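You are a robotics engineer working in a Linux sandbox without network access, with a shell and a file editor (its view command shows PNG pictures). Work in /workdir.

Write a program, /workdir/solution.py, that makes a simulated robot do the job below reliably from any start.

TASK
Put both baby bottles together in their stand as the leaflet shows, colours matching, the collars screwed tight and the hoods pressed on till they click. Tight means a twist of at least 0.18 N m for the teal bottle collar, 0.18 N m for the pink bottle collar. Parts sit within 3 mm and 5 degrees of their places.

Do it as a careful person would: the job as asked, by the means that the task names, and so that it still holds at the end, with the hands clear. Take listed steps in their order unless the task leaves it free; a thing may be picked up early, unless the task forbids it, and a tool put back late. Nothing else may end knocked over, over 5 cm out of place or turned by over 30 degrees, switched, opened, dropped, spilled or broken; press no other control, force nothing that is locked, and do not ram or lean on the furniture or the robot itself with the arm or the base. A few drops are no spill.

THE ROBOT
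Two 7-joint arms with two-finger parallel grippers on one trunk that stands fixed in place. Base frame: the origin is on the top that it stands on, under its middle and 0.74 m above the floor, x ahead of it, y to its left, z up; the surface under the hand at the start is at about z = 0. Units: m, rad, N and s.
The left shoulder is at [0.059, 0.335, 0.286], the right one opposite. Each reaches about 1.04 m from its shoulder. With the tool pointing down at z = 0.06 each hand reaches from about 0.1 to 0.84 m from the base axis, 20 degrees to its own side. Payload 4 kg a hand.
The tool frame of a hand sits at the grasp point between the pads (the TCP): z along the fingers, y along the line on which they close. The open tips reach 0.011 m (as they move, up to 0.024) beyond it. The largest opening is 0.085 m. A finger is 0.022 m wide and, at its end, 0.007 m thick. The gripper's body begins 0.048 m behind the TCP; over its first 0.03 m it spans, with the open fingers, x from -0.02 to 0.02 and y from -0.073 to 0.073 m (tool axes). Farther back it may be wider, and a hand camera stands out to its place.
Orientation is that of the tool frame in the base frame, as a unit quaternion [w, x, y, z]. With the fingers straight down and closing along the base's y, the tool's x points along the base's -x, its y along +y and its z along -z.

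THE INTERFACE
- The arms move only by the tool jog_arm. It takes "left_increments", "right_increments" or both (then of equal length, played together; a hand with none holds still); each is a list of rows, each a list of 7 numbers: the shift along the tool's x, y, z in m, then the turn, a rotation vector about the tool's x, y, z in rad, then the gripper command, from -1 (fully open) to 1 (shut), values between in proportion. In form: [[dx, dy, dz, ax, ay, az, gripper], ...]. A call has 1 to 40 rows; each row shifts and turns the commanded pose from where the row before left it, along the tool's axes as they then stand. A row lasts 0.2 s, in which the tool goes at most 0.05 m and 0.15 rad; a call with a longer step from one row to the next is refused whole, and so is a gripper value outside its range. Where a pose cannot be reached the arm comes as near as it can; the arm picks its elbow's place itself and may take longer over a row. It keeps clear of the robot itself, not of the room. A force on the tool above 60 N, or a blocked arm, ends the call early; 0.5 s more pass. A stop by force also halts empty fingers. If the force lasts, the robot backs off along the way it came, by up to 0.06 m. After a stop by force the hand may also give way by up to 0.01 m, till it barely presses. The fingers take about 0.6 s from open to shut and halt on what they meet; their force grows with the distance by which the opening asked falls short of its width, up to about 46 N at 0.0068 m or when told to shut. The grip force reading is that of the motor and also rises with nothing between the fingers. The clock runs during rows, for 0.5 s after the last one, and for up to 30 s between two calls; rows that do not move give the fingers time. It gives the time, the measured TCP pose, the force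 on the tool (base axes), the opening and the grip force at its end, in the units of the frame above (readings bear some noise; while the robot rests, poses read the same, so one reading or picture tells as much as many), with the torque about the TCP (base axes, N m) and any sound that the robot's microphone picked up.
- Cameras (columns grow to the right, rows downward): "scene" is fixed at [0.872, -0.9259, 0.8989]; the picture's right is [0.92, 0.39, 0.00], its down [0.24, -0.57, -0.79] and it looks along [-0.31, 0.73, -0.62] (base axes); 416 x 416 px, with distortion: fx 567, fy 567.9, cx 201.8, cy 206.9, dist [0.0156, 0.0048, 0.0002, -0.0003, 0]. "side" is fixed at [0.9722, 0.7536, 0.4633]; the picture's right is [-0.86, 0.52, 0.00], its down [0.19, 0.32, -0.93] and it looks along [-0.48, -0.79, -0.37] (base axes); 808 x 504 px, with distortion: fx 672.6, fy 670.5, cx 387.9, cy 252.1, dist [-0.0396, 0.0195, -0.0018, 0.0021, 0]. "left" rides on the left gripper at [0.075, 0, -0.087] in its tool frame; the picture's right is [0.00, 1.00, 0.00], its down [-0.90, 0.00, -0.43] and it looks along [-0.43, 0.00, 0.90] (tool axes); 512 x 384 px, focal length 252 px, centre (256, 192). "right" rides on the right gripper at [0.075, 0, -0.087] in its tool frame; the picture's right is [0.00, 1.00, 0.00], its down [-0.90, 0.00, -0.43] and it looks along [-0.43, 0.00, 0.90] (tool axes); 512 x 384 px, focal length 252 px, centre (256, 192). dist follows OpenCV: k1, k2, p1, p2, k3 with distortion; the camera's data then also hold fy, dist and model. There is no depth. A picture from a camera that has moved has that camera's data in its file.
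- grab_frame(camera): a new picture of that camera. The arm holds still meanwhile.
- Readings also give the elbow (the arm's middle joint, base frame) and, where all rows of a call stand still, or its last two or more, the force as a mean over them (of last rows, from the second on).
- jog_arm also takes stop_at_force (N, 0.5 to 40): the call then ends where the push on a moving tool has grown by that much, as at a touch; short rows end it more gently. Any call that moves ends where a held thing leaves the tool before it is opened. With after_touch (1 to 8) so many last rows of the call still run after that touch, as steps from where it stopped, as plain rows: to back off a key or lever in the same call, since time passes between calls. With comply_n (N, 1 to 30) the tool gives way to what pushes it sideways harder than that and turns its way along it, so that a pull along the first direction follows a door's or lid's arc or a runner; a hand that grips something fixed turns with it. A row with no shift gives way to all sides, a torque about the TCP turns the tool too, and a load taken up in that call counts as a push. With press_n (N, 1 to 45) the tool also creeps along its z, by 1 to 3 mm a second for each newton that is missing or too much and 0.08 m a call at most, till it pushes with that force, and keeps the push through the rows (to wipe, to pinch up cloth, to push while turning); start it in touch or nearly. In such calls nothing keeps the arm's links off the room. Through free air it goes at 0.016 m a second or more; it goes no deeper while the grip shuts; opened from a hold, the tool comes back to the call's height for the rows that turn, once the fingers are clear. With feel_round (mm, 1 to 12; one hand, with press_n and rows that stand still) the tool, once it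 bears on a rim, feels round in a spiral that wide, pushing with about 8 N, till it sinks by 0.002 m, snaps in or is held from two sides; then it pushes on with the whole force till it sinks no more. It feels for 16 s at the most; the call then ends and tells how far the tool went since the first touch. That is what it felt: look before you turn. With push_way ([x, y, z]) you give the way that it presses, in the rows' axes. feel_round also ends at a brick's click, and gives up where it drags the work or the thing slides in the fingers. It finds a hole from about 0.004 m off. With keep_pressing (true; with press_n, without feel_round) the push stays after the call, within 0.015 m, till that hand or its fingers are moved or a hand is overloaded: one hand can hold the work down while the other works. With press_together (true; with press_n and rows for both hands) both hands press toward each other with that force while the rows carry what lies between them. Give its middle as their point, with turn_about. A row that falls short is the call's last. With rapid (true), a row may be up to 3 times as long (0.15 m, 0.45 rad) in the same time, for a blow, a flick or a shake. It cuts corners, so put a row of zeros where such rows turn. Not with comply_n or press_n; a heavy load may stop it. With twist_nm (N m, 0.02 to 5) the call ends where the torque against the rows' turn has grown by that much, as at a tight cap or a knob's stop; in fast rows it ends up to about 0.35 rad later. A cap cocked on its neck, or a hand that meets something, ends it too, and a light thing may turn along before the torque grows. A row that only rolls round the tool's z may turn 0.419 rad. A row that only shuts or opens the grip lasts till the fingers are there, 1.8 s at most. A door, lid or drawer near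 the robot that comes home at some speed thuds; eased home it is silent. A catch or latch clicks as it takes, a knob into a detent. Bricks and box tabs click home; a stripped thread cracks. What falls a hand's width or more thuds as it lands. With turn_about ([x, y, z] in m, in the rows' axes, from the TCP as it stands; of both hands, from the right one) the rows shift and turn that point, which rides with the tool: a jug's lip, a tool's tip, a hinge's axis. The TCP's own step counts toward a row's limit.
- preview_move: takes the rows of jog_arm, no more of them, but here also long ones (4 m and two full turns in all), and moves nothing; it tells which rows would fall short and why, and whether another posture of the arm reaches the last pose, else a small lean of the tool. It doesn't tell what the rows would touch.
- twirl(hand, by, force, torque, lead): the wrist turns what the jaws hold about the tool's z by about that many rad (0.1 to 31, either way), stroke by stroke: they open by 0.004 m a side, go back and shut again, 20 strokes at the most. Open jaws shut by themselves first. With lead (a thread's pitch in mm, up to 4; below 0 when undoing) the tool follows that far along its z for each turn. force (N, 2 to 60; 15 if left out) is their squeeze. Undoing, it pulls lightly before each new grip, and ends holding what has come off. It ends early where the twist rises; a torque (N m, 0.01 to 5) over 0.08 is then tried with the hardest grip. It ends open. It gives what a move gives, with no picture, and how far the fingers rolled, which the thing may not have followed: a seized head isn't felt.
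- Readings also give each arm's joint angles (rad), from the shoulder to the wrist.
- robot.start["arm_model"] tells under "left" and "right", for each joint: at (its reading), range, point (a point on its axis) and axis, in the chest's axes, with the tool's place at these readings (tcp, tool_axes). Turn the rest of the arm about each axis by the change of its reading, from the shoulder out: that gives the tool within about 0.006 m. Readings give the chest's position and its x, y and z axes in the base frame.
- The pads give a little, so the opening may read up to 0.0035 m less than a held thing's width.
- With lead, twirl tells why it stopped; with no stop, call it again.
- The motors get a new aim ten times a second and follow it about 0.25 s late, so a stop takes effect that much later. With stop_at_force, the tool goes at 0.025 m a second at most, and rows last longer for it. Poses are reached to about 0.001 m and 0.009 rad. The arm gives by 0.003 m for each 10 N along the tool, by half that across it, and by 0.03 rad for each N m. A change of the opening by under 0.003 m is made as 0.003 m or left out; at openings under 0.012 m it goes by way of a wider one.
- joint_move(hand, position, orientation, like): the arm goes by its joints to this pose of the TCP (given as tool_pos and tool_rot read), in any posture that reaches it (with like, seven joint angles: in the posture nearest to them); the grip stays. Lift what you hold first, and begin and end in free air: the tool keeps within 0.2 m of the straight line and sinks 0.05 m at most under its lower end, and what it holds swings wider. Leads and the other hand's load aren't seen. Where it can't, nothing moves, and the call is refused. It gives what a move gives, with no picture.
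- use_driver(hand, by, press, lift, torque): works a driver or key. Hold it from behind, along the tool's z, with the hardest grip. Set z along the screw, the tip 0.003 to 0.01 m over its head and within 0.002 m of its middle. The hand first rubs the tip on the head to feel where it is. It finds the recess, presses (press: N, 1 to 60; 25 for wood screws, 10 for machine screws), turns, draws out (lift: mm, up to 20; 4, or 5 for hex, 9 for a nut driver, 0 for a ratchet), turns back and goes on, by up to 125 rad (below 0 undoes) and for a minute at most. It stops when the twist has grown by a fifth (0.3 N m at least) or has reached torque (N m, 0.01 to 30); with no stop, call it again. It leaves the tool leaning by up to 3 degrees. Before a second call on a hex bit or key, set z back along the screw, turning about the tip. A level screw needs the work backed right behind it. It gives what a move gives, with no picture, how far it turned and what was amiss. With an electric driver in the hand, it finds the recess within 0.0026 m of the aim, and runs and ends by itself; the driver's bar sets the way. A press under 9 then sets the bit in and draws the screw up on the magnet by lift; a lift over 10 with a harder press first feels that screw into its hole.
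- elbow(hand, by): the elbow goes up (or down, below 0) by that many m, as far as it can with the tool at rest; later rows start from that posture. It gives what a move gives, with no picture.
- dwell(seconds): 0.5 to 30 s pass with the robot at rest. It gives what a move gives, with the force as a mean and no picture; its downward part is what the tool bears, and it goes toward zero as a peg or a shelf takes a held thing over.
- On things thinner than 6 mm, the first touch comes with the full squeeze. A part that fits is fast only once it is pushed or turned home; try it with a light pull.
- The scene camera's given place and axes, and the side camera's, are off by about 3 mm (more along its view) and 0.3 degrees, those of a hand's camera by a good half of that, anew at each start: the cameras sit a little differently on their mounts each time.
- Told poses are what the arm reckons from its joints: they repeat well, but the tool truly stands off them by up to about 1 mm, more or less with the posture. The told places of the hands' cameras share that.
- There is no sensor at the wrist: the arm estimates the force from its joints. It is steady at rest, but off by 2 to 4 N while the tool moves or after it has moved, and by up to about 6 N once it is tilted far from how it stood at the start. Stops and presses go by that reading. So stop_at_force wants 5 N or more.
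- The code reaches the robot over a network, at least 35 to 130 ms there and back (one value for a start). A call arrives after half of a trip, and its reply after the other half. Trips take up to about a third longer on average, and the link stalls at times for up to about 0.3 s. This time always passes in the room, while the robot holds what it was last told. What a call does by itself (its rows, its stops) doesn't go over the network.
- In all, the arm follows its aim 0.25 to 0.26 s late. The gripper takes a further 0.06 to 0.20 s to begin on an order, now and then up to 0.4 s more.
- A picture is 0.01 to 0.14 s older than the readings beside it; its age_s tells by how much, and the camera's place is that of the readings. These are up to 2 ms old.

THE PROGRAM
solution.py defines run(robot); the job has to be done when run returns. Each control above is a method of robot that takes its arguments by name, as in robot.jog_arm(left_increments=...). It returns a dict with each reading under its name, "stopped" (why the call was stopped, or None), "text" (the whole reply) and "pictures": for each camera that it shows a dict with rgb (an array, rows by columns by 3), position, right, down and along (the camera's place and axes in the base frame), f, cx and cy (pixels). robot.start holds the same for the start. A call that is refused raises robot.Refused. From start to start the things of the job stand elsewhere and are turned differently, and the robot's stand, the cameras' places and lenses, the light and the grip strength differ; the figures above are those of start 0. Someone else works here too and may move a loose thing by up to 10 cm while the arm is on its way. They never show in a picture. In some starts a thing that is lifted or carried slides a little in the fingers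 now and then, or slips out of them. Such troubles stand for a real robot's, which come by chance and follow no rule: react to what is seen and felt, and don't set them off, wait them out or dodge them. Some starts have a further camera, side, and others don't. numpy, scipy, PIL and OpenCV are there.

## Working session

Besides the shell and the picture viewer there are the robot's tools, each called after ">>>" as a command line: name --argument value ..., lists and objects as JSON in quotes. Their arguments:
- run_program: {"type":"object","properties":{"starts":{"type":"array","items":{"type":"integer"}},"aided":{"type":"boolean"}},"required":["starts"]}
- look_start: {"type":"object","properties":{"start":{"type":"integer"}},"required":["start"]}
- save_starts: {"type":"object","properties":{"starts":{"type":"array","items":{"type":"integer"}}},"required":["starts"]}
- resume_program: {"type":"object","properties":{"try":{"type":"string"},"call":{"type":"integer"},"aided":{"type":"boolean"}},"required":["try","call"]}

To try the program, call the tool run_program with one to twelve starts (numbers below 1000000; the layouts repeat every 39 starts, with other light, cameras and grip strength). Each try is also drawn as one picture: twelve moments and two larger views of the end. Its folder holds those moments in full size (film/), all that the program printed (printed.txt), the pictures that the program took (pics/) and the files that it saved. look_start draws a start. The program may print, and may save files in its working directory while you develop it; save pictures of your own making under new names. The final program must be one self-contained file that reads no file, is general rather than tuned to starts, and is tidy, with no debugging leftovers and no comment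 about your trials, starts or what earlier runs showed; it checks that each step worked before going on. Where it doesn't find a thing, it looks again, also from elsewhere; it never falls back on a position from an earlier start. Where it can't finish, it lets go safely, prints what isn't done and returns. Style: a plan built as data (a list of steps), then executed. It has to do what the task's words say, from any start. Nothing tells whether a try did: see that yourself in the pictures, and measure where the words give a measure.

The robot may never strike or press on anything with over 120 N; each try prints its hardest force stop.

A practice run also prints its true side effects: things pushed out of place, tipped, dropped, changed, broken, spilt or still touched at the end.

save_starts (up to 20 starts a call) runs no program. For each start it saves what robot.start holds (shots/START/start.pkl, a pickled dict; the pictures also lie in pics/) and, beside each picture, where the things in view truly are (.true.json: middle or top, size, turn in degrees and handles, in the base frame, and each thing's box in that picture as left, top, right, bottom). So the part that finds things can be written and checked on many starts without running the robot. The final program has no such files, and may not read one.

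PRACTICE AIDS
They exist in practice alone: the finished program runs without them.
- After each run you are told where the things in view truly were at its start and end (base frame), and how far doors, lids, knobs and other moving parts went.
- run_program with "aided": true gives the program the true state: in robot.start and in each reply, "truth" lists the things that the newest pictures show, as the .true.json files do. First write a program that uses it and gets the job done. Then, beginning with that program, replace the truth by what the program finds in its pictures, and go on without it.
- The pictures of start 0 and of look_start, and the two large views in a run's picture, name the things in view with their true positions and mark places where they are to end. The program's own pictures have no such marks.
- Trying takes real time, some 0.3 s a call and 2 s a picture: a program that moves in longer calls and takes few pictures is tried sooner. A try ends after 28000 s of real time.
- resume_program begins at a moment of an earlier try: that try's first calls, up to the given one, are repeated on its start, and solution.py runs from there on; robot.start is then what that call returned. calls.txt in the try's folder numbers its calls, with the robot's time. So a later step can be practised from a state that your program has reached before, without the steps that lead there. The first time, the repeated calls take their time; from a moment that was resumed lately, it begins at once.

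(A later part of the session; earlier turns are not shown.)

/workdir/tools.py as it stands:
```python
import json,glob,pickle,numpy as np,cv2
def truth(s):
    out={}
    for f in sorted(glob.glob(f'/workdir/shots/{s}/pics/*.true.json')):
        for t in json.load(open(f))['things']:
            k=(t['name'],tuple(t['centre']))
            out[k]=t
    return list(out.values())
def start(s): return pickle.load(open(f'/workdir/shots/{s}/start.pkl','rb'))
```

View /workdir/tmp/a.png

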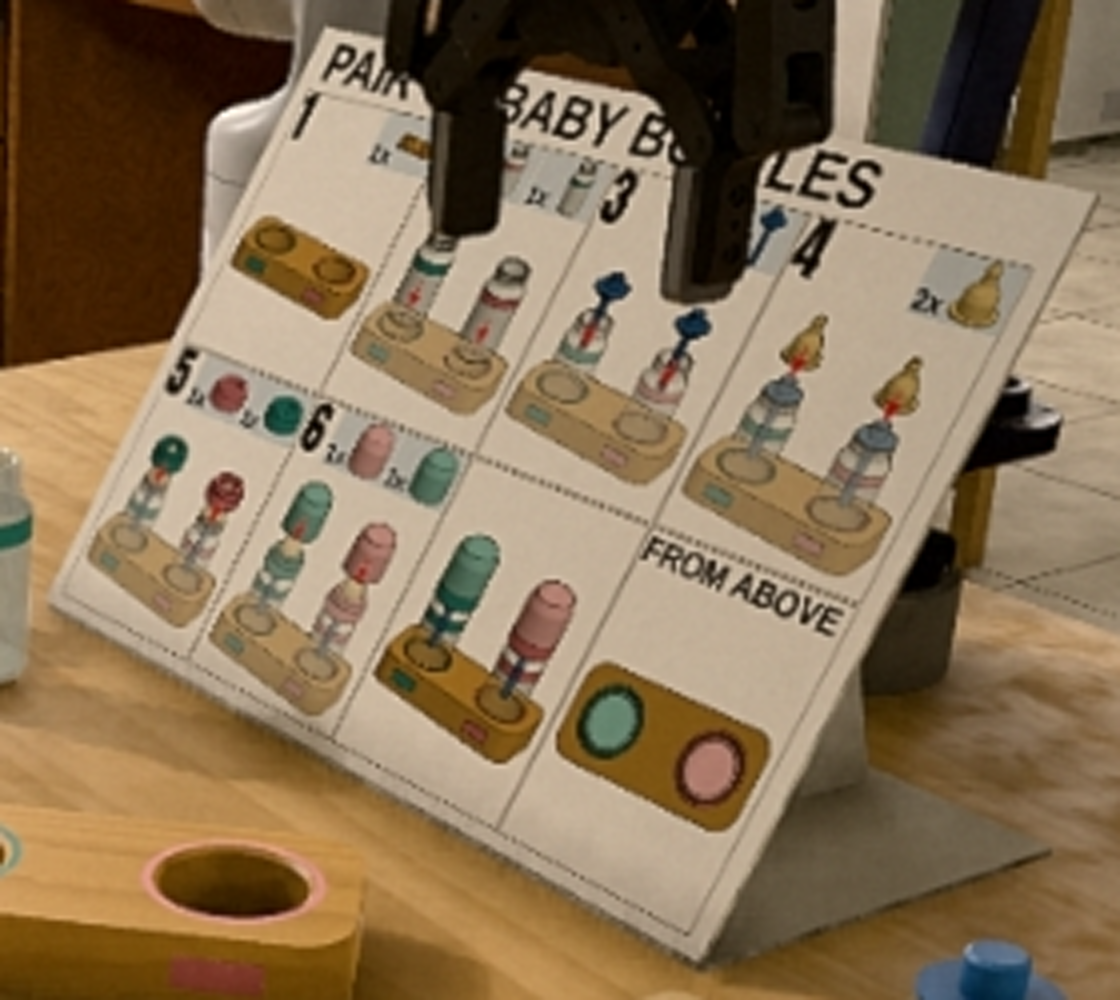

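```bash
cd /workdir && python3 -c "
from tools import *
import collections
names=collections.Counter()
for s in range(39):
    d=start(s); T=truth(s)
    for t in T: names[t['name']]+=1
    st=[t for t in T if t['name']=='bottle stand'][0]
    print(s,len(d['pictures']),'stand',st['centre'][:2],st['yaw'],st['tilt'],'n',len(T),[(t['name'],t['tilt'],t['centre']) for t in T if t.get('tilt',0)>2])
print(names)
for n in names:
    P=np.array([t['centre'] for s in range(39) for t in truth(s) if t['name']==n])
    print(n,P.min(0),P.max(0))
"
python3 -c "
import cv2,numpy as np
for k in range(4):
    ims=[cv2.imread(f'shots/{s}/pics/000_scene.png') for s in range(k*12,min(39,k*12+12))]
    ims=[cv2.resize(i,(416,416)) for i in ims]
    while len(ims)<12: ims.append(np.zeros_like(ims[0]))
    cv2.imwrite(f'tmp/sc{k}.png',np.vstack([np.hstack(ims[i*4:i*4+4]) for i in range(3)]))
"
```

```text
0 4 stand [0.457, 0.046] 135.0 0 n 16 [('bottle nipple', 19, [0.445, -0.157, 0.026]), ('pink bottle hood', 15, [0.578, 0.215, 0.031])]
1 4 stand [0.477, -0.068] -23.0 0 n 14 [('bottle nipple', 23, [0.632, -0.385, 0.027]), ('pink bottle collar', 19, [0.603, 0.314, 0.019])]
2 4 stand [0.479, -0.068] 1.0 0 n 14 [('pink bottle hood', 19, [0.665, 0.164, 0.032])]
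3 4 stand [0.431, 0.099] 174.0 0 n 16 [('bottle nipple', 19, [0.494, 0.435, 0.026]), ('teal bottle hood', 17, [0.611, -0.2, 0.032])]
4 4 stand [0.462, -0.126] 80.0 0 n 16 [('bottle nipple', 18, [0.617, -0.477, 0.026]), ('pink baby bottle', 62, [0.339, 0.066, 0.044]), ('pink bottle hood', 12, [0.652, 0.239, 0.03])]
5 4 stand [0.509, -0.034] 103.0 0 n 16 [('teal bottle collar', 15, [0.561, -0.376, 0.017]), ('pink bottle collar', 16, [0.575, 0.123, 0.018])]
6 4 stand [0.506, -0.017] -73.0 0 n 16 [('teal bottle collar', 18, [0.655, -0.262, 0.018]), ('pink bottle collar', 15, [0.63, 0.316, 0.017])]
7 4 stand [0.495, -0.182] -13.0 0 n 16 [('teal bottle hood', 15, [0.662, -0.431, 0.031]), ('pink bottle collar', 16, [0.615, 0.044, 0.017])]
8 4 stand [0.523, -0.115] -149.0 0 n 16 [('teal bottle hood', 17, [0.651, -0.451, 0.032])]
9 4 stand [0.516, 0.01] 168.0 0 n 16 [('pink baby bottle', 90, [0.351, 0.066, 0.026]), ('pink bottle collar', 13, [0.645, 0.145, 0.016])]
10 4 stand [0.524, -0.042] 113.0 0 n 16 [('pink baby bottle', 90, [0.534, 0.345, 0.026]), ('pink bottle hood', 16, [0.662, 0.2, 0.031])]
11 4 stand [0.519, -0.004] -153.0 0 n 14 [('bottle nipple', 26, [0.21, -0.194, 0.028]), ('pink bottle hood', 11, [0.817, 0.194, 0.03])]
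12 4 stand [0.491, -0.026] -147.0 0 n 16 [('pink bottle hood', 15, [0.509, 0.117, 0.031])]
13 4 stand [0.479, -0.103] 139.0 0 n 16 []
14 4 stand [0.462, -0.025] -2.0 0 n 16 [('bottle nipple', 24, [0.661, -0.209, 0.027]), ('pink baby bottle', 90, [0.549, 0.4, 0.026]), ('teal bottle collar', 13, [0.636, -0.375, 0.017]), ('teal bottle hood', 18, [0.449, -0.16, 0.032]), ('pink bottle collar', 15, [0.647, 0.334, 0.017])]
15 4 stand [0.474, -0.018] -89.0 0 n 14 [('teal bottle collar', 17, [0.656, -0.216, 0.018])]
16 4 stand [0.57, -0.116] 23.0 0 n 16 [('teal baby bottle', 90, [0.307, -0.342, 0.026]), ('bottle nipple', 19, [0.409, 0.118, 0.027]), ('teal bottle hood', 14, [0.665, -0.354, 0.031])]
17 4 stand [0.506, 0.034] -22.0 0 n 16 [('pink baby bottle', 90, [0.408, 0.111, 0.026]), ('teal bottle hood', 14, [0.665, -0.304, 0.031])]
18 4 stand [0.49, -0.116] 56.0 0 n 16 [('bottle nipple', 22, [0.495, 0.242, 0.027])]
19 4 stand [0.444, -0.047] 120.0 0 n 16 [('pink baby bottle', 90, [0.327, 0.207, 0.026]), ('teal bottle collar', 13, [0.655, -0.179, 0.016]), ('pink bottle hood', 10, [0.66, 0.34, 0.03])]
20 4 stand [0.495, -0.037] -36.0 0 n 16 [('pink bottle hood', 13, [0.666, 0.305, 0.031])]
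21 4 stand [0.555, -0.031] 153.0 0 n 16 [('teal baby bottle', 90, [0.314, -0.211, 0.026]), ('bottle nipple', 21, [0.662, -0.284, 0.027]), ('teal bottle hood', 16, [0.61, -0.383, 0.031])]
22 4 stand [0.504, -0.007] 159.0 0 n 16 [('bottle nipple', 20, [0.419, -0.38, 0.027]), ('pink baby bottle', 90, [0.351, 0.088, 0.026]), ('teal bottle collar', 18, [0.628, -0.19, 0.018]), ('pink bottle collar', 17, [0.657, 0.296, 0.018]), ('pink bottle hood', 19, [0.638, 0.142, 0.032])]
23 4 stand [0.55, -0.005] 177.0 0 n 16 [('pink baby bottle', 90, [0.415, 0.054, 0.026]), ('bottle nipple', 22, [0.506, 0.117, 0.027]), ('pink bottle hood', 14, [0.638, 0.16, 0.031])]
24 4 stand [0.513, -0.054] 172.0 0 n 16 [('bottle nipple', 20, [0.665, -0.251, 0.026]), ('teal bottle collar', 17, [0.423, -0.208, 0.018]), ('teal bottle hood', 18, [0.635, -0.409, 0.032])]
25 4 stand [0.528, -0.059] -1.0 0 n 16 [('bottle nipple', 24, [0.566, 0.313, 0.027])]
26 4 stand [0.515, -0.029] 126.0 0 n 14 [('bottle nipple', 21, [0.609, 0.342, 0.027])]
27 4 stand [0.432, 0.07] -112.0 0 n 16 [('pink bottle collar', 15, [0.659, 0.286, 0.017])]
28 4 stand [0.414, 0.009] 109.0 0 n 16 [('teal baby bottle', 51, [0.295, -0.161, 0.049])]
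29 4 stand [0.484, -0.115] 156.0 0 n 14 [('teal baby bottle', 90, [0.319, -0.215, 0.026]), ('bottle nipple', 18, [0.665, -0.235, 0.026]), ('teal bottle hood', 16, [0.662, -0.349, 0.032])]
30 4 stand [0.562, 0.047] 2.0 0 n 16 [('bottle nipple', 21, [0.652, 0.23, 0.027]), ('teal bottle hood', 14, [0.626, -0.257, 0.031])]
31 4 stand [0.49, 0.059] -103.0 0 n 14 [('bottle nipple', 20, [0.477, -0.133, 0.027]), ('teal bottle hood', 18, [0.404, -0.247, 0.032]), ('pink bottle collar', 16, [0.706, 0.066, 0.018])]
32 4 stand [0.443, -0.006] -159.0 0 n 16 [('pink baby bottle', 90, [0.443, 0.14, 0.026]), ('teal bottle collar', 18, [0.271, -0.278, 0.019]), ('teal bottle hood', 18, [0.169, -0.212, 0.032]), ('pink bottle collar', 13, [0.631, 0.061, 0.016]), ('pink bottle hood', 13, [0.755, 0.23, 0.031])]
33 4 stand [0.467, -0.01] -6.0 0 n 16 []
34 4 stand [0.506, -0.018] -157.0 0 n 16 [('pink baby bottle', 90, [0.338, 0.186, 0.026]), ('pink bottle hood', 14, [0.661, 0.243, 0.031])]
35 4 stand [0.506, -0.059] 9.0 0 n 16 [('teal bottle hood', 11, [0.659, -0.171, 0.03])]
36 4 stand [0.538, -0.037] 114.0 0 n 14 [('teal bottle hood', 15, [0.652, -0.355, 0.031])]
37 4 stand [0.531, -0.114] -83.0 0 n 16 [('bottle nipple', 19, [0.655, -0.476, 0.026]), ('bottle nipple', 19, [0.55, 0.237, 0.027]), ('pink bottle hood', 12, [0.664, 0.228, 0.03])]
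38 4 stand [0.499, -0.101] -51.0 0 n 16 [('teal bottle hood', 10, [0.654, -0.465, 0.03])]
Counter({'bottle vent': 78, 'bottle nipple': 78, 'bottle stand': 39, 'teal baby bottle': 39, 'pink baby bottle': 39, 'teal bottle collar': 39, 'teal bottle hood': 39, 'pink bottle collar': 39, 'pink bottle hood': 39, 'right bottle parts board': 39, 'baby bottle leaflet': 39, 'left bottle parts board': 39, 'small laundry bin': 31, 'orange t-shirt': 31})
bottle stand [ 0.414 -0.182  0.015] [0.57  0.099 0.015]
teal baby bottle [ 0.216 -0.431  0.026] [0.648 0.001 0.058]
bottle vent [ 0.152 -0.467  0.063] [0.641 0.39  0.063]
bottle nipple [ 0.21  -0.477  0.026] [0.665 0.435 0.03 ]
pink baby bottle [0.327 0.045 0.026] [0.672 0.417 0.058]
teal bottle collar [ 0.266 -0.376  0.016] [ 0.656 -0.069  0.02 ]
teal bottle hood [ 0.169 -0.471  0.03 ] [ 0.665 -0.16   0.034]
pink bottle collar [0.495 0.036 0.016] [0.706 0.428 0.02 ]
pink bottle hood [0.415 0.054 0.03 ] [0.817 0.346 0.034]
right bottle parts board [0.439 0.118 0.041] [0.675 0.337 0.041]
baby bottle leaflet [ 0.176 -0.14   0.133] [0.318 0.301 0.133]
left bottle parts board [ 0.247 -0.416  0.041] [ 0.542 -0.131  0.041]
small laundry bin [0.295 0.385 0.038] [0.658 0.585 0.038]
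orange t-shirt [0.283 0.392 0.033] [0.654 0.592 0.033]
```

View /workdir/tmp/sc0.png

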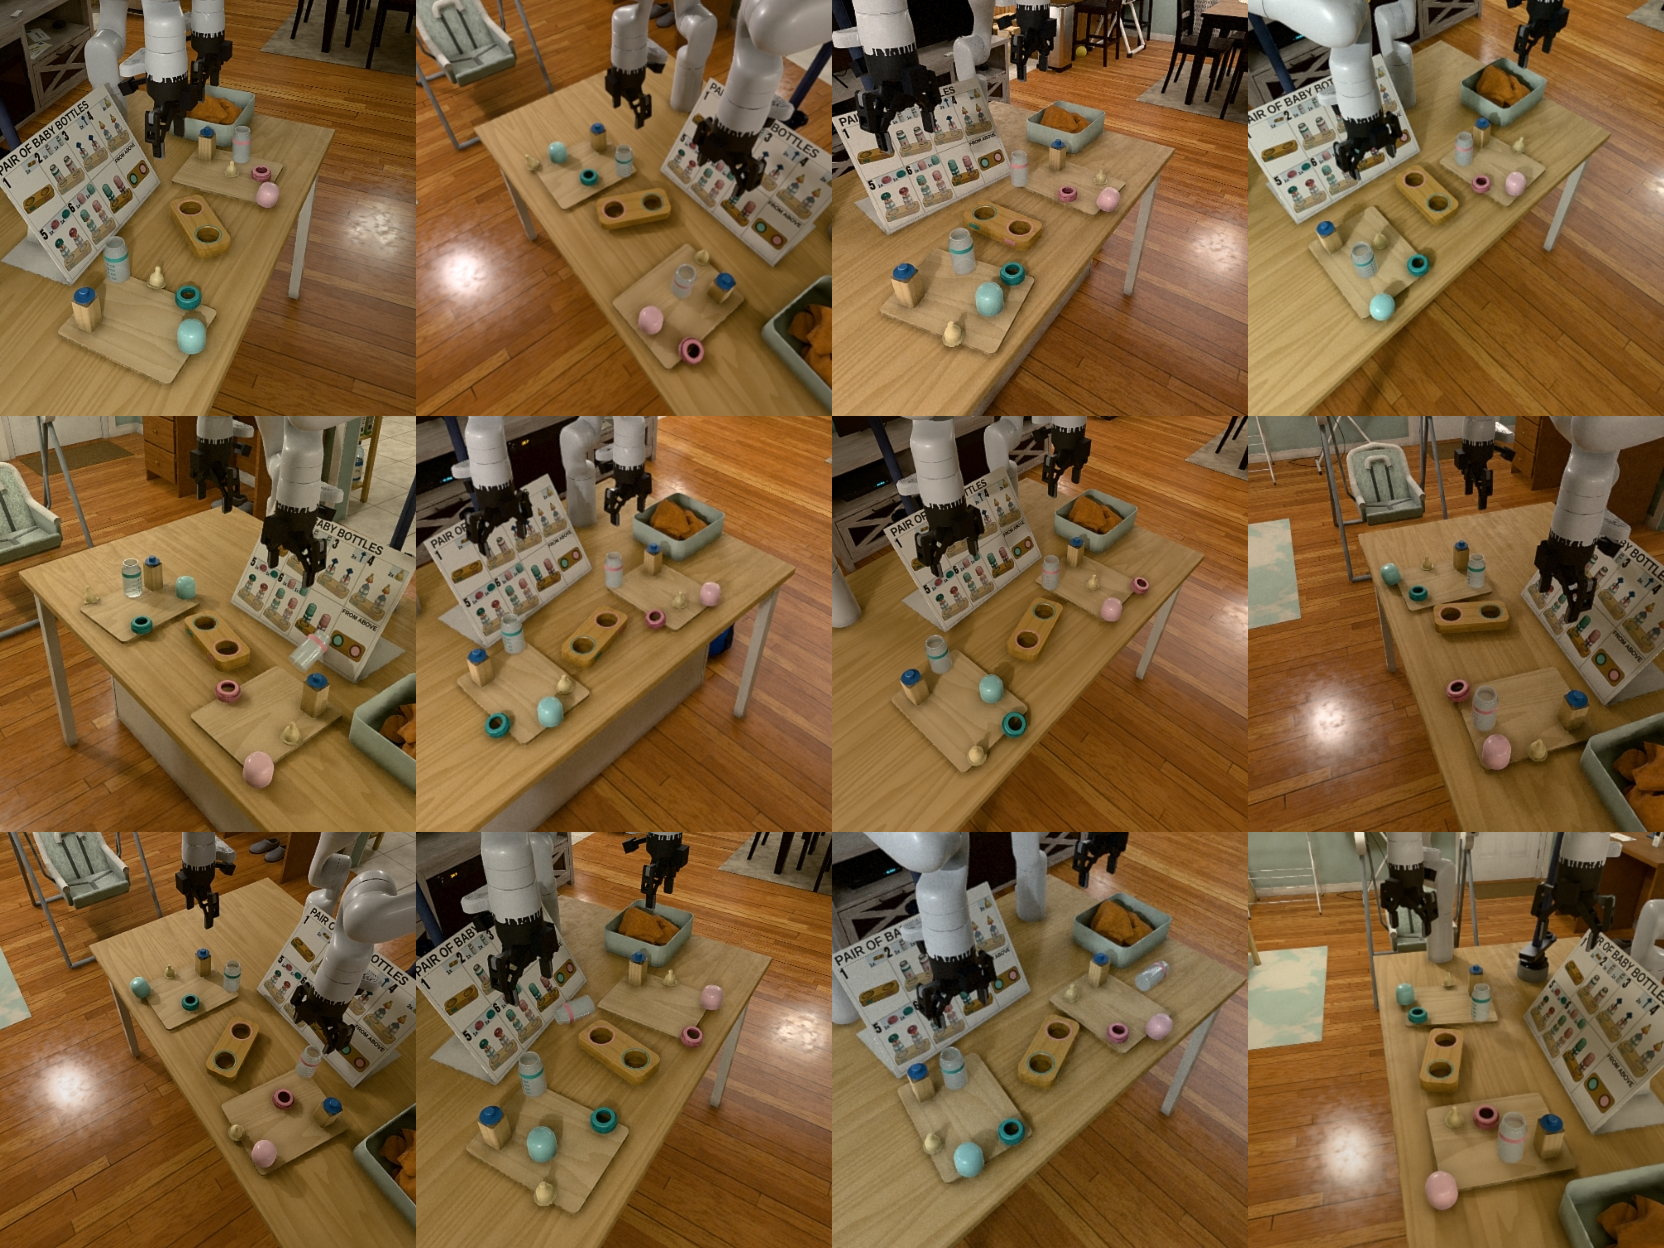

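View /workdir/tmp/sc1.png

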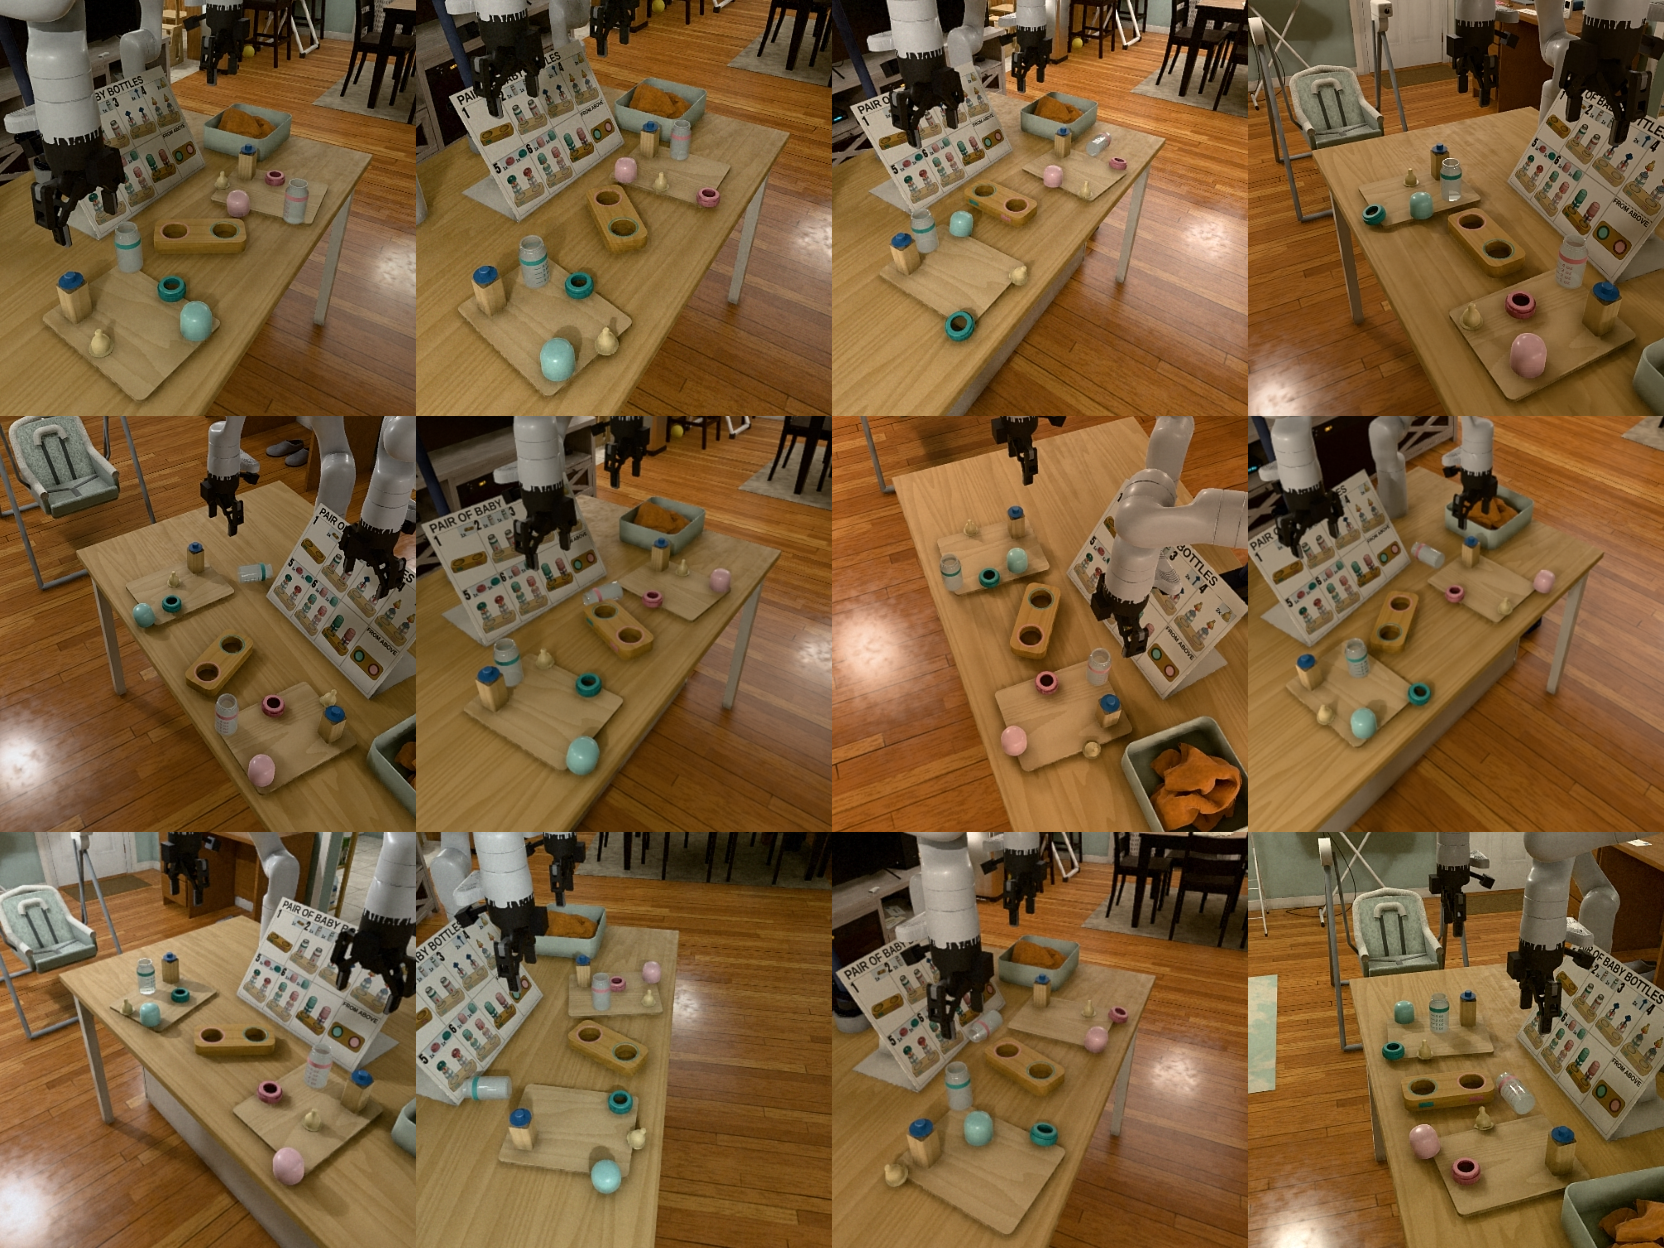

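View /workdir/tmp/sc2.png

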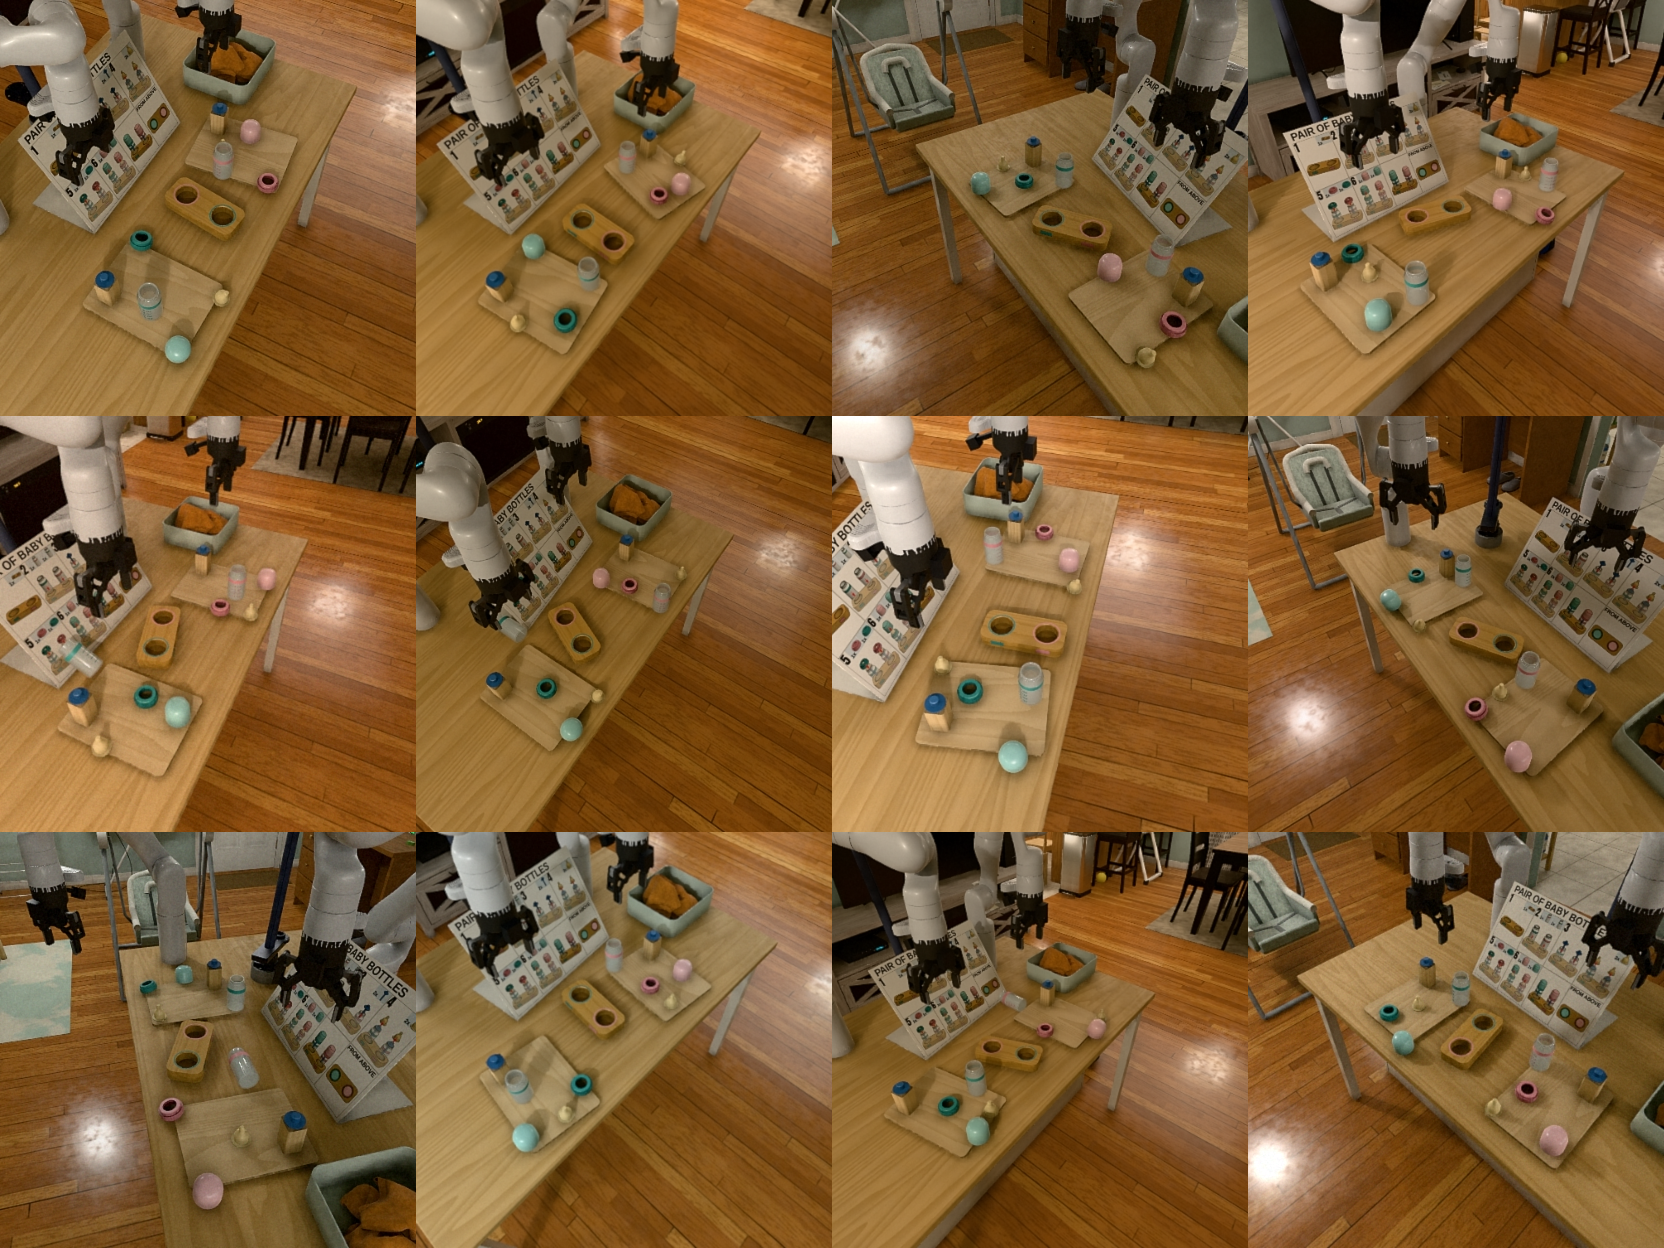

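```bash
cd /workdir && python3 -c "
from tools import *
for s in range(39):
    d=start(s); T=truth(s)
    g=lambda n:[t for t in T if t['name']==n][0]
    f=lambda t:'(%.2f %.2f %4.0f)'%(t['centre'][0],t['centre'][1],t['yaw'])
    print(s,'leaf',f(g('baby bottle leaflet')),'Lb',f(g('left bottle parts board')),'Rb',f(g('right bottle parts board')),'st',f(g('bottle stand')),'bin',[f(t) for t in T if 'bin' in t['name']],np.round(d['left_tool_pos'],2),np.round(d['right_tool_pos'],2),np.round(d['left_tool_rot'],1),round(d['chest position'][2],2))
"; python3 -c "import mujoco;print(mujoco.__version__)"
```

```text
0 leaf (0.18 -0.03   89) Lb (0.46 -0.27   85) Rb (0.44 0.29   90) st (0.46 0.05  135) bin ['(0.29 0.54   90)'] [0.41 0.21 0.29] [ 0.45 -0.09  0.32] [0. 0. 1. 0.] 0.29
1 leaf (0.21 0.06   94) Lb (0.51 -0.28   88) Rb (0.55 0.21   94) st (0.48 -0.07  -23) bin [] [0.44 0.14 0.34] [ 0.43 -0.17  0.26] [0. 0. 1. 0.] 0.29
2 leaf (0.21 -0.02   78) Lb (0.54 -0.29  102) Rb (0.53 0.21   88) st (0.48 -0.07    1) bin [] [0.44 0.13 0.34] [ 0.46 -0.28  0.34] [0. 0. 1. 0.] 0.29
3 leaf (0.18 0.01   86) Lb (0.47 -0.14   86) Rb (0.48 0.32   93) st (0.43 0.10  174) bin ['(0.29 0.58   90)'] [0.51 0.4  0.34] [ 0.46 -0.06  0.27] [0. 0. 1. 0.] 0.29
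4 leaf (0.22 -0.04   92) Lb (0.52 -0.37   95) Rb (0.53 0.13   91) st (0.46 -0.13   80) bin ['(0.34 0.39   90)'] [0.45 0.08 0.3 ] [ 0.41 -0.2   0.33] [0. 0. 1. 0.] 0.29
5 leaf (0.22 -0.06   98) Lb (0.51 -0.27   91) Rb (0.51 0.23   90) st (0.51 -0.03  103) bin ['(0.34 0.48   90)'] [0.43 0.16 0.25] [ 0.42 -0.2   0.34] [0. 0. 1. 0.] 0.29
6 leaf (0.22 0.02   92) Lb (0.52 -0.30   89) Rb (0.50 0.23   91) st (0.51 -0.02  -73) bin ['(0.34 0.48   90)'] [0.42 0.18 0.31] [ 0.43 -0.17  0.3 ] [ 0.  0.  1. -0.] 0.29
7 leaf (0.22 -0.03   89) Lb (0.52 -0.37   91) Rb (0.50 0.14   87) st (0.49 -0.18  -13) bin ['(0.34 0.39   90)'] [0.45 0.1  0.28] [ 0.44 -0.32  0.29] [0. 0. 1. 0.] 0.29
8 leaf (0.23 -0.06   91) Lb (0.52 -0.37   90) Rb (0.53 0.12   85) st (0.52 -0.12 -149) bin ['(0.34 0.39   90)'] [0.46 0.06 0.25] [ 0.48 -0.36  0.29] [ 0.  0.  1. -0.] 0.29
9 leaf (0.22 -0.01   96) Lb (0.52 -0.26   91) Rb (0.51 0.23   91) st (0.52 0.01  168) bin ['(0.34 0.48   90)'] [0.47 0.27 0.28] [ 0.43 -0.15  0.28] [0. 0. 1. 0.] 0.29
10 leaf (0.24 -0.14   91) Lb (0.51 -0.29   80) Rb (0.52 0.18   90) st (0.52 -0.04  113) bin ['(0.34 0.43   90)'] [0.41 0.2  0.32] [ 0.49 -0.24  0.26] [ 0. -0.  1.  0.] 0.29
11 leaf (0.32 0.29   45) Lb (0.30 -0.13   39) Rb (0.65 0.22   45) st (0.52 -0.00 -153) bin [] [0.41 0.21 0.34] [ 0.43 -0.15  0.29] [ 0. -0.  1.  0.] 0.29
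12 leaf (0.21 0.07   87) Lb (0.51 -0.29   83) Rb (0.54 0.24   97) st (0.49 -0.03 -147) bin ['(0.34 0.48   90)'] [0.43 0.17 0.31] [ 0.5  -0.34  0.24] [0. 0. 1. 0.] 0.29
13 leaf (0.21 0.00   86) Lb (0.51 -0.40   78) Rb (0.50 0.14   93) st (0.48 -0.10  139) bin ['(0.34 0.39   90)'] [0.37 0.07 0.33] [ 0.38 -0.26  0.34] [0. 0. 1. 0.] 0.29
14 leaf (0.21 0.03   89) Lb (0.52 -0.27   90) Rb (0.55 0.24   82) st (0.46 -0.03   -2) bin ['(0.34 0.48   90)'] [0.42 0.19 0.26] [ 0.49 -0.23  0.32] [0. 0. 1. 0.] 0.29
15 leaf (0.20 -0.00   86) Lb (0.52 -0.27   90) Rb (0.50 0.22   91) st (0.47 -0.02  -89) bin [] [0.42 0.18 0.35] [ 0.43 -0.16  0.29] [0. 0. 1. 0.] 0.29
16 leaf (0.23 -0.05   90) Lb (0.52 -0.42   91) Rb (0.55 0.13   88) st (0.57 -0.12   23) bin ['(0.34 0.39   90)'] [0.37 0.09 0.35] [ 0.44 -0.32  0.27] [0. 0. 1. 0.] 0.29
17 leaf (0.22 0.03   83) Lb (0.52 -0.24   91) Rb (0.53 0.28   82) st (0.51 0.03  -22) bin ['(0.34 0.54   90)'] [0.4  0.23 0.3 ] [ 0.45 -0.11  0.27] [0. 0. 1. 0.] 0.29
18 leaf (0.23 -0.04   99) Lb (0.52 -0.36   89) Rb (0.52 0.13   90) st (0.49 -0.12   56) bin ['(0.34 0.39   90)'] [0.44 0.15 0.33] [ 0.46 -0.29  0.35] [0. 0. 1. 0.] 0.29
19 leaf (0.22 -0.05   96) Lb (0.52 -0.27   90) Rb (0.52 0.23   90) st (0.44 -0.05  120) bin ['(0.34 0.48   90)'] [0.51 0.19 0.25] [ 0.41 -0.21  0.35] [ 0. -0.  1.  0.] 0.29
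20 leaf (0.25 0.01   89) Lb (0.52 -0.31  104) Rb (0.52 0.23   90) st (0.49 -0.04  -36) bin ['(0.34 0.48   90)'] [0.48 0.26 0.29] [ 0.49 -0.24  0.32] [0. 0. 1. 0.] 0.29
21 leaf (0.20 -0.03   79) Lb (0.52 -0.27   90) Rb (0.54 0.20  102) st (0.56 -0.03  153) bin ['(0.34 0.48   90)'] [0.42 0.19 0.3 ] [ 0.43 -0.17  0.32] [ 0. -0.  1.  0.] 0.29
22 leaf (0.23 0.04   89) Lb (0.54 -0.28   82) Rb (0.52 0.23   90) st (0.50 -0.01  159) bin ['(0.34 0.48   90)'] [0.43 0.17 0.31] [ 0.5  -0.22  0.27] [0. 0. 1. 0.] 0.29
23 leaf (0.20 0.00   96) Lb (0.52 -0.25   83) Rb (0.49 0.23   95) st (0.55 -0.01  177) bin ['(0.34 0.48   90)'] [0.43 0.16 0.28] [ 0.47 -0.27  0.29] [0. 0. 1. 0.] 0.29
24 leaf (0.21 -0.03   89) Lb (0.52 -0.32   88) Rb (0.51 0.17   96) st (0.51 -0.05  172) bin ['(0.34 0.43   90)'] [0.43 0.16 0.3 ] [ 0.38 -0.26  0.34] [0. 0. 1. 0.] 0.29
25 leaf (0.23 0.00   92) Lb (0.53 -0.27   98) Rb (0.53 0.21   75) st (0.53 -0.06   -1) bin ['(0.34 0.48   90)'] [0.5  0.21 0.27] [ 0.43 -0.17  0.31] [0. 0. 1. 0.] 0.29
26 leaf (0.20 -0.03   80) Lb (0.52 -0.28   96) Rb (0.52 0.23   90) st (0.52 -0.03  126) bin [] [0.43 0.16 0.33] [ 0.44 -0.15  0.35] [0. 0. 1. 0.] 0.29
27 leaf (0.22 0.03   88) Lb (0.51 -0.23   91) Rb (0.52 0.33   90) st (0.43 0.07 -112) bin ['(0.34 0.58   90)'] [0.47 0.27 0.27] [ 0.45 -0.11  0.29] [0. 0. 1. 0.] 0.29
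28 leaf (0.18 -0.02   88) Lb (0.47 -0.22   90) Rb (0.48 0.27   91) st (0.41 0.01  109) bin ['(0.29 0.54   90)'] [0.46 0.29 0.3 ] [ 0.43 -0.16  0.29] [0. 0. 1. 0.] 0.29
29 leaf (0.23 0.01   98) Lb (0.52 -0.32   90) Rb (0.53 0.19   93) st (0.48 -0.12  156) bin [] [0.37 0.08 0.34] [ 0.48 -0.26  0.31] [0. 0. 1. 0.] 0.29
30 leaf (0.23 0.01   89) Lb (0.54 -0.15   99) Rb (0.53 0.34   88) st (0.56 0.05    2) bin ['(0.34 0.58   90)'] [0.48 0.26 0.26] [ 0.44 -0.12  0.27] [ 0.  0.  1. -0.] 0.29
31 leaf (0.31 0.30   47) Lb (0.32 -0.13   45) Rb (0.68 0.21   51) st (0.49 0.06 -103) bin [] [0.47 0.27 0.3 ] [ 0.44 -0.14  0.33] [ 0. -0.  1.  0.] 0.29
32 leaf (0.26 0.29   48) Lb (0.25 -0.13   45) Rb (0.60 0.22   45) st (0.44 -0.01 -159) bin ['(0.66 0.52   45)'] [0.47 0.27 0.27] [ 0.5  -0.34  0.24] [ 0. -0.  1. -0.] 0.29
33 leaf (0.22 0.02   96) Lb (0.54 -0.28   82) Rb (0.53 0.21   84) st (0.47 -0.01   -6) bin ['(0.34 0.48   90)'] [0.41 0.2  0.27] [ 0.42 -0.18  0.31] [0. 0. 1. 0.] 0.29
34 leaf (0.20 0.01   96) Lb (0.51 -0.27  101) Rb (0.52 0.23   92) st (0.51 -0.02 -157) bin ['(0.34 0.48   90)'] [0.42 0.19 0.28] [ 0.43 -0.16  0.28] [0. 0. 1. 0.] 0.29
35 leaf (0.22 -0.04   86) Lb (0.52 -0.27   90) Rb (0.52 0.21   92) st (0.51 -0.06    9) bin ['(0.34 0.48   90)'] [0.41 0.2  0.34] [ 0.49 -0.24  0.26] [ 0.  0.  1. -0.] 0.29
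36 leaf (0.21 -0.03   87) Lb (0.52 -0.27   90) Rb (0.52 0.21   98) st (0.54 -0.04  114) bin [] [0.44 0.14 0.33] [ 0.5  -0.2   0.26] [ 0. -0.  1.  0.] 0.29
37 leaf (0.22 -0.05   93) Lb (0.52 -0.37   90) Rb (0.54 0.12   89) st (0.53 -0.11  -83) bin ['(0.34 0.39   90)'] [0.45 0.09 0.29] [ 0.42 -0.19  0.28] [0. 0. 1. 0.] 0.29
38 leaf (0.22 -0.02   91) Lb (0.51 -0.36   92) Rb (0.52 0.13   90) st (0.50 -0.10  -51) bin ['(0.34 0.39   90)'] [0.44 0.12 0.26] [ 0.48 -0.26  0.28] [0. 0. 1. 0.] 0.29
3.10.0
```

```bash
cd /workdir
cat > lib0.py <<'EOF'
import numpy as np, cv2, json, pickle, time
from scipy.spatial.transform import Rotation as Rot
def quat2R(q): return Rot.from_quat([q[1],q[2],q[3],q[0]]).as_matrix()
def R2quat(R):
    x,y,z,w=Rot.from_matrix(R).as_quat(); return [float(w),float(x),float(y),float(z)]
def rv(v): return Rot.from_rotvec(np.asarray(v,float)).as_matrix()
DOWN=np.diag([-1.,1,-1])
def down(yaw=0,pitch=0): return rv([0,0,yaw])@DOWN@rv([0,pitch,0])
class Bot:
    def __init__(s,robot):
        s.r=robot; s.last=robot.start; s.grip={'left':-1,'right':-1}; s.n=0
    def pose(s,h): return np.array(s.last[h+'_tool_pos']),quat2R(s.last[h+'_tool_rot'])
    def rows(s,h,p,R,g=None,step=0.045,astep=0.14,frm=None):
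        p0,R0=frm or s.pose(h)
        p=np.asarray(p,float); w=Rot.from_matrix(R0.T@R).as_rotvec()
        n=max(1,int(np.ceil(max(np.linalg.norm(p-p0)/step,np.linalg.norm(w)/astep))))
        g=s.grip[h] if g is None else g
        out=[]
        for i in range(n):
            Ri=R0@rv(w*i/n)
            out.append([*(Ri.T@(p-p0)/n),*(w/n),g])
        return [[float(v) for v in r] for r in out]
    def jog(s,h,rows,**k):
        for i in range(0,len(rows),40):
            s.last=s.r.jog_arm(**{h+'_increments':rows[i:i+40]},**k)
            s.grip[h]=rows[i:i+40][-1][6]
            if s.last['stopped']: print('STOP',s.last['stopped']); break
        return s.last
    def move(s,h,p,R,g=None,step=0.045,astep=0.14,**k):
        s.jog(h,s.rows(h,p,R,g,step,astep),**k)
        q,Q=s.pose(h)
        e=np.linalg.norm(q-p); a=Rot.from_matrix(Q.T@R).magnitude()
        if e>0.002 or a>0.02: print('  move err',h,np.round(q-p,4),round(a,3))
        return s.last
    def set_grip(s,h,g): return s.jog(h,[[0,0,0,0,0,0,g]])
    def pic(s,c,name=None):
        r=s.r.grab_frame(camera=c); p=r['pictures'][c]
        if name: pickle.dump({'pic':p,'read':{k:v for k,v in r.items() if k!='pictures'}},open(name+'.pkl','wb'))
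        return p
    def show(s,h,tag=''):
        l=s.last
        print(tag,'t',l['time_s'],'p',l[h+'_tool_pos'],'F',l[h+'_force'],'T',l[h+'_wrist_torque'],'w',l[h+'_grip_width'],'gf',l[h+'_grasp_force'],l['stopped'],l.get('sound'))
CAMP=np.array([0.075,0,-0.087]); CAMA=np.array([-0.43,0,0.90])/np.hypot(.43,.9)
def view_pose(target,dist,R):
    return np.asarray(target)-R@(CAMP+CAMA*dist)
EOF
cat > exp1.py <<'EOF'
def run(robot):
    b=Bot(robot)
    print(robot.start.keys()); print(robot.start.get('truth'))
    print([m for m in dir(robot) if not m.startswith('_')])
    h='left'
    r=b.move(h,[0.45,0.25,0.25],down()); print(r['text']); print(r.keys())
    t=time.time()
    r=robot.grab_frame(camera='left'); print(r['text']); print(r.keys(), time.time()-t)
    print(robot.preview_move(left_increments=[[0,0,0,0,0,3.0,-1],[0,0,0,0,0,-6.0,-1]]))
    T={'bottle':[0.45,0.368,0.07],'vent':[0.355,0.345,0.085],'nip':[0.45,0.292,0.03],'col':[0.529,0.31,0.02],'hood':[0.578,0.215,0.03],'hole':[0.457-0.035,0.046+0.035,0.03]}
    b.move('right',[0.4,-0.3,0.32],down())
    for n,p in T.items():
        for k,(yaw,pitch,d) in enumerate([(0,0.445,0.2),(1.57,0,0.19),(-1.57,0.445,0.19)]):
            R=down(yaw,pitch)
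            q=view_pose(p,d,R)
            q=q+max(0,0.135-q[2])*(-R@CAMA)/abs((R@CAMA)[2])
            print(n,k,q)
            b.move(h,q,R); b.pic(h,f'{n}{k}')
EOF
cat lib0.py exp1.py > solution.py
```

```text
(no output)
```

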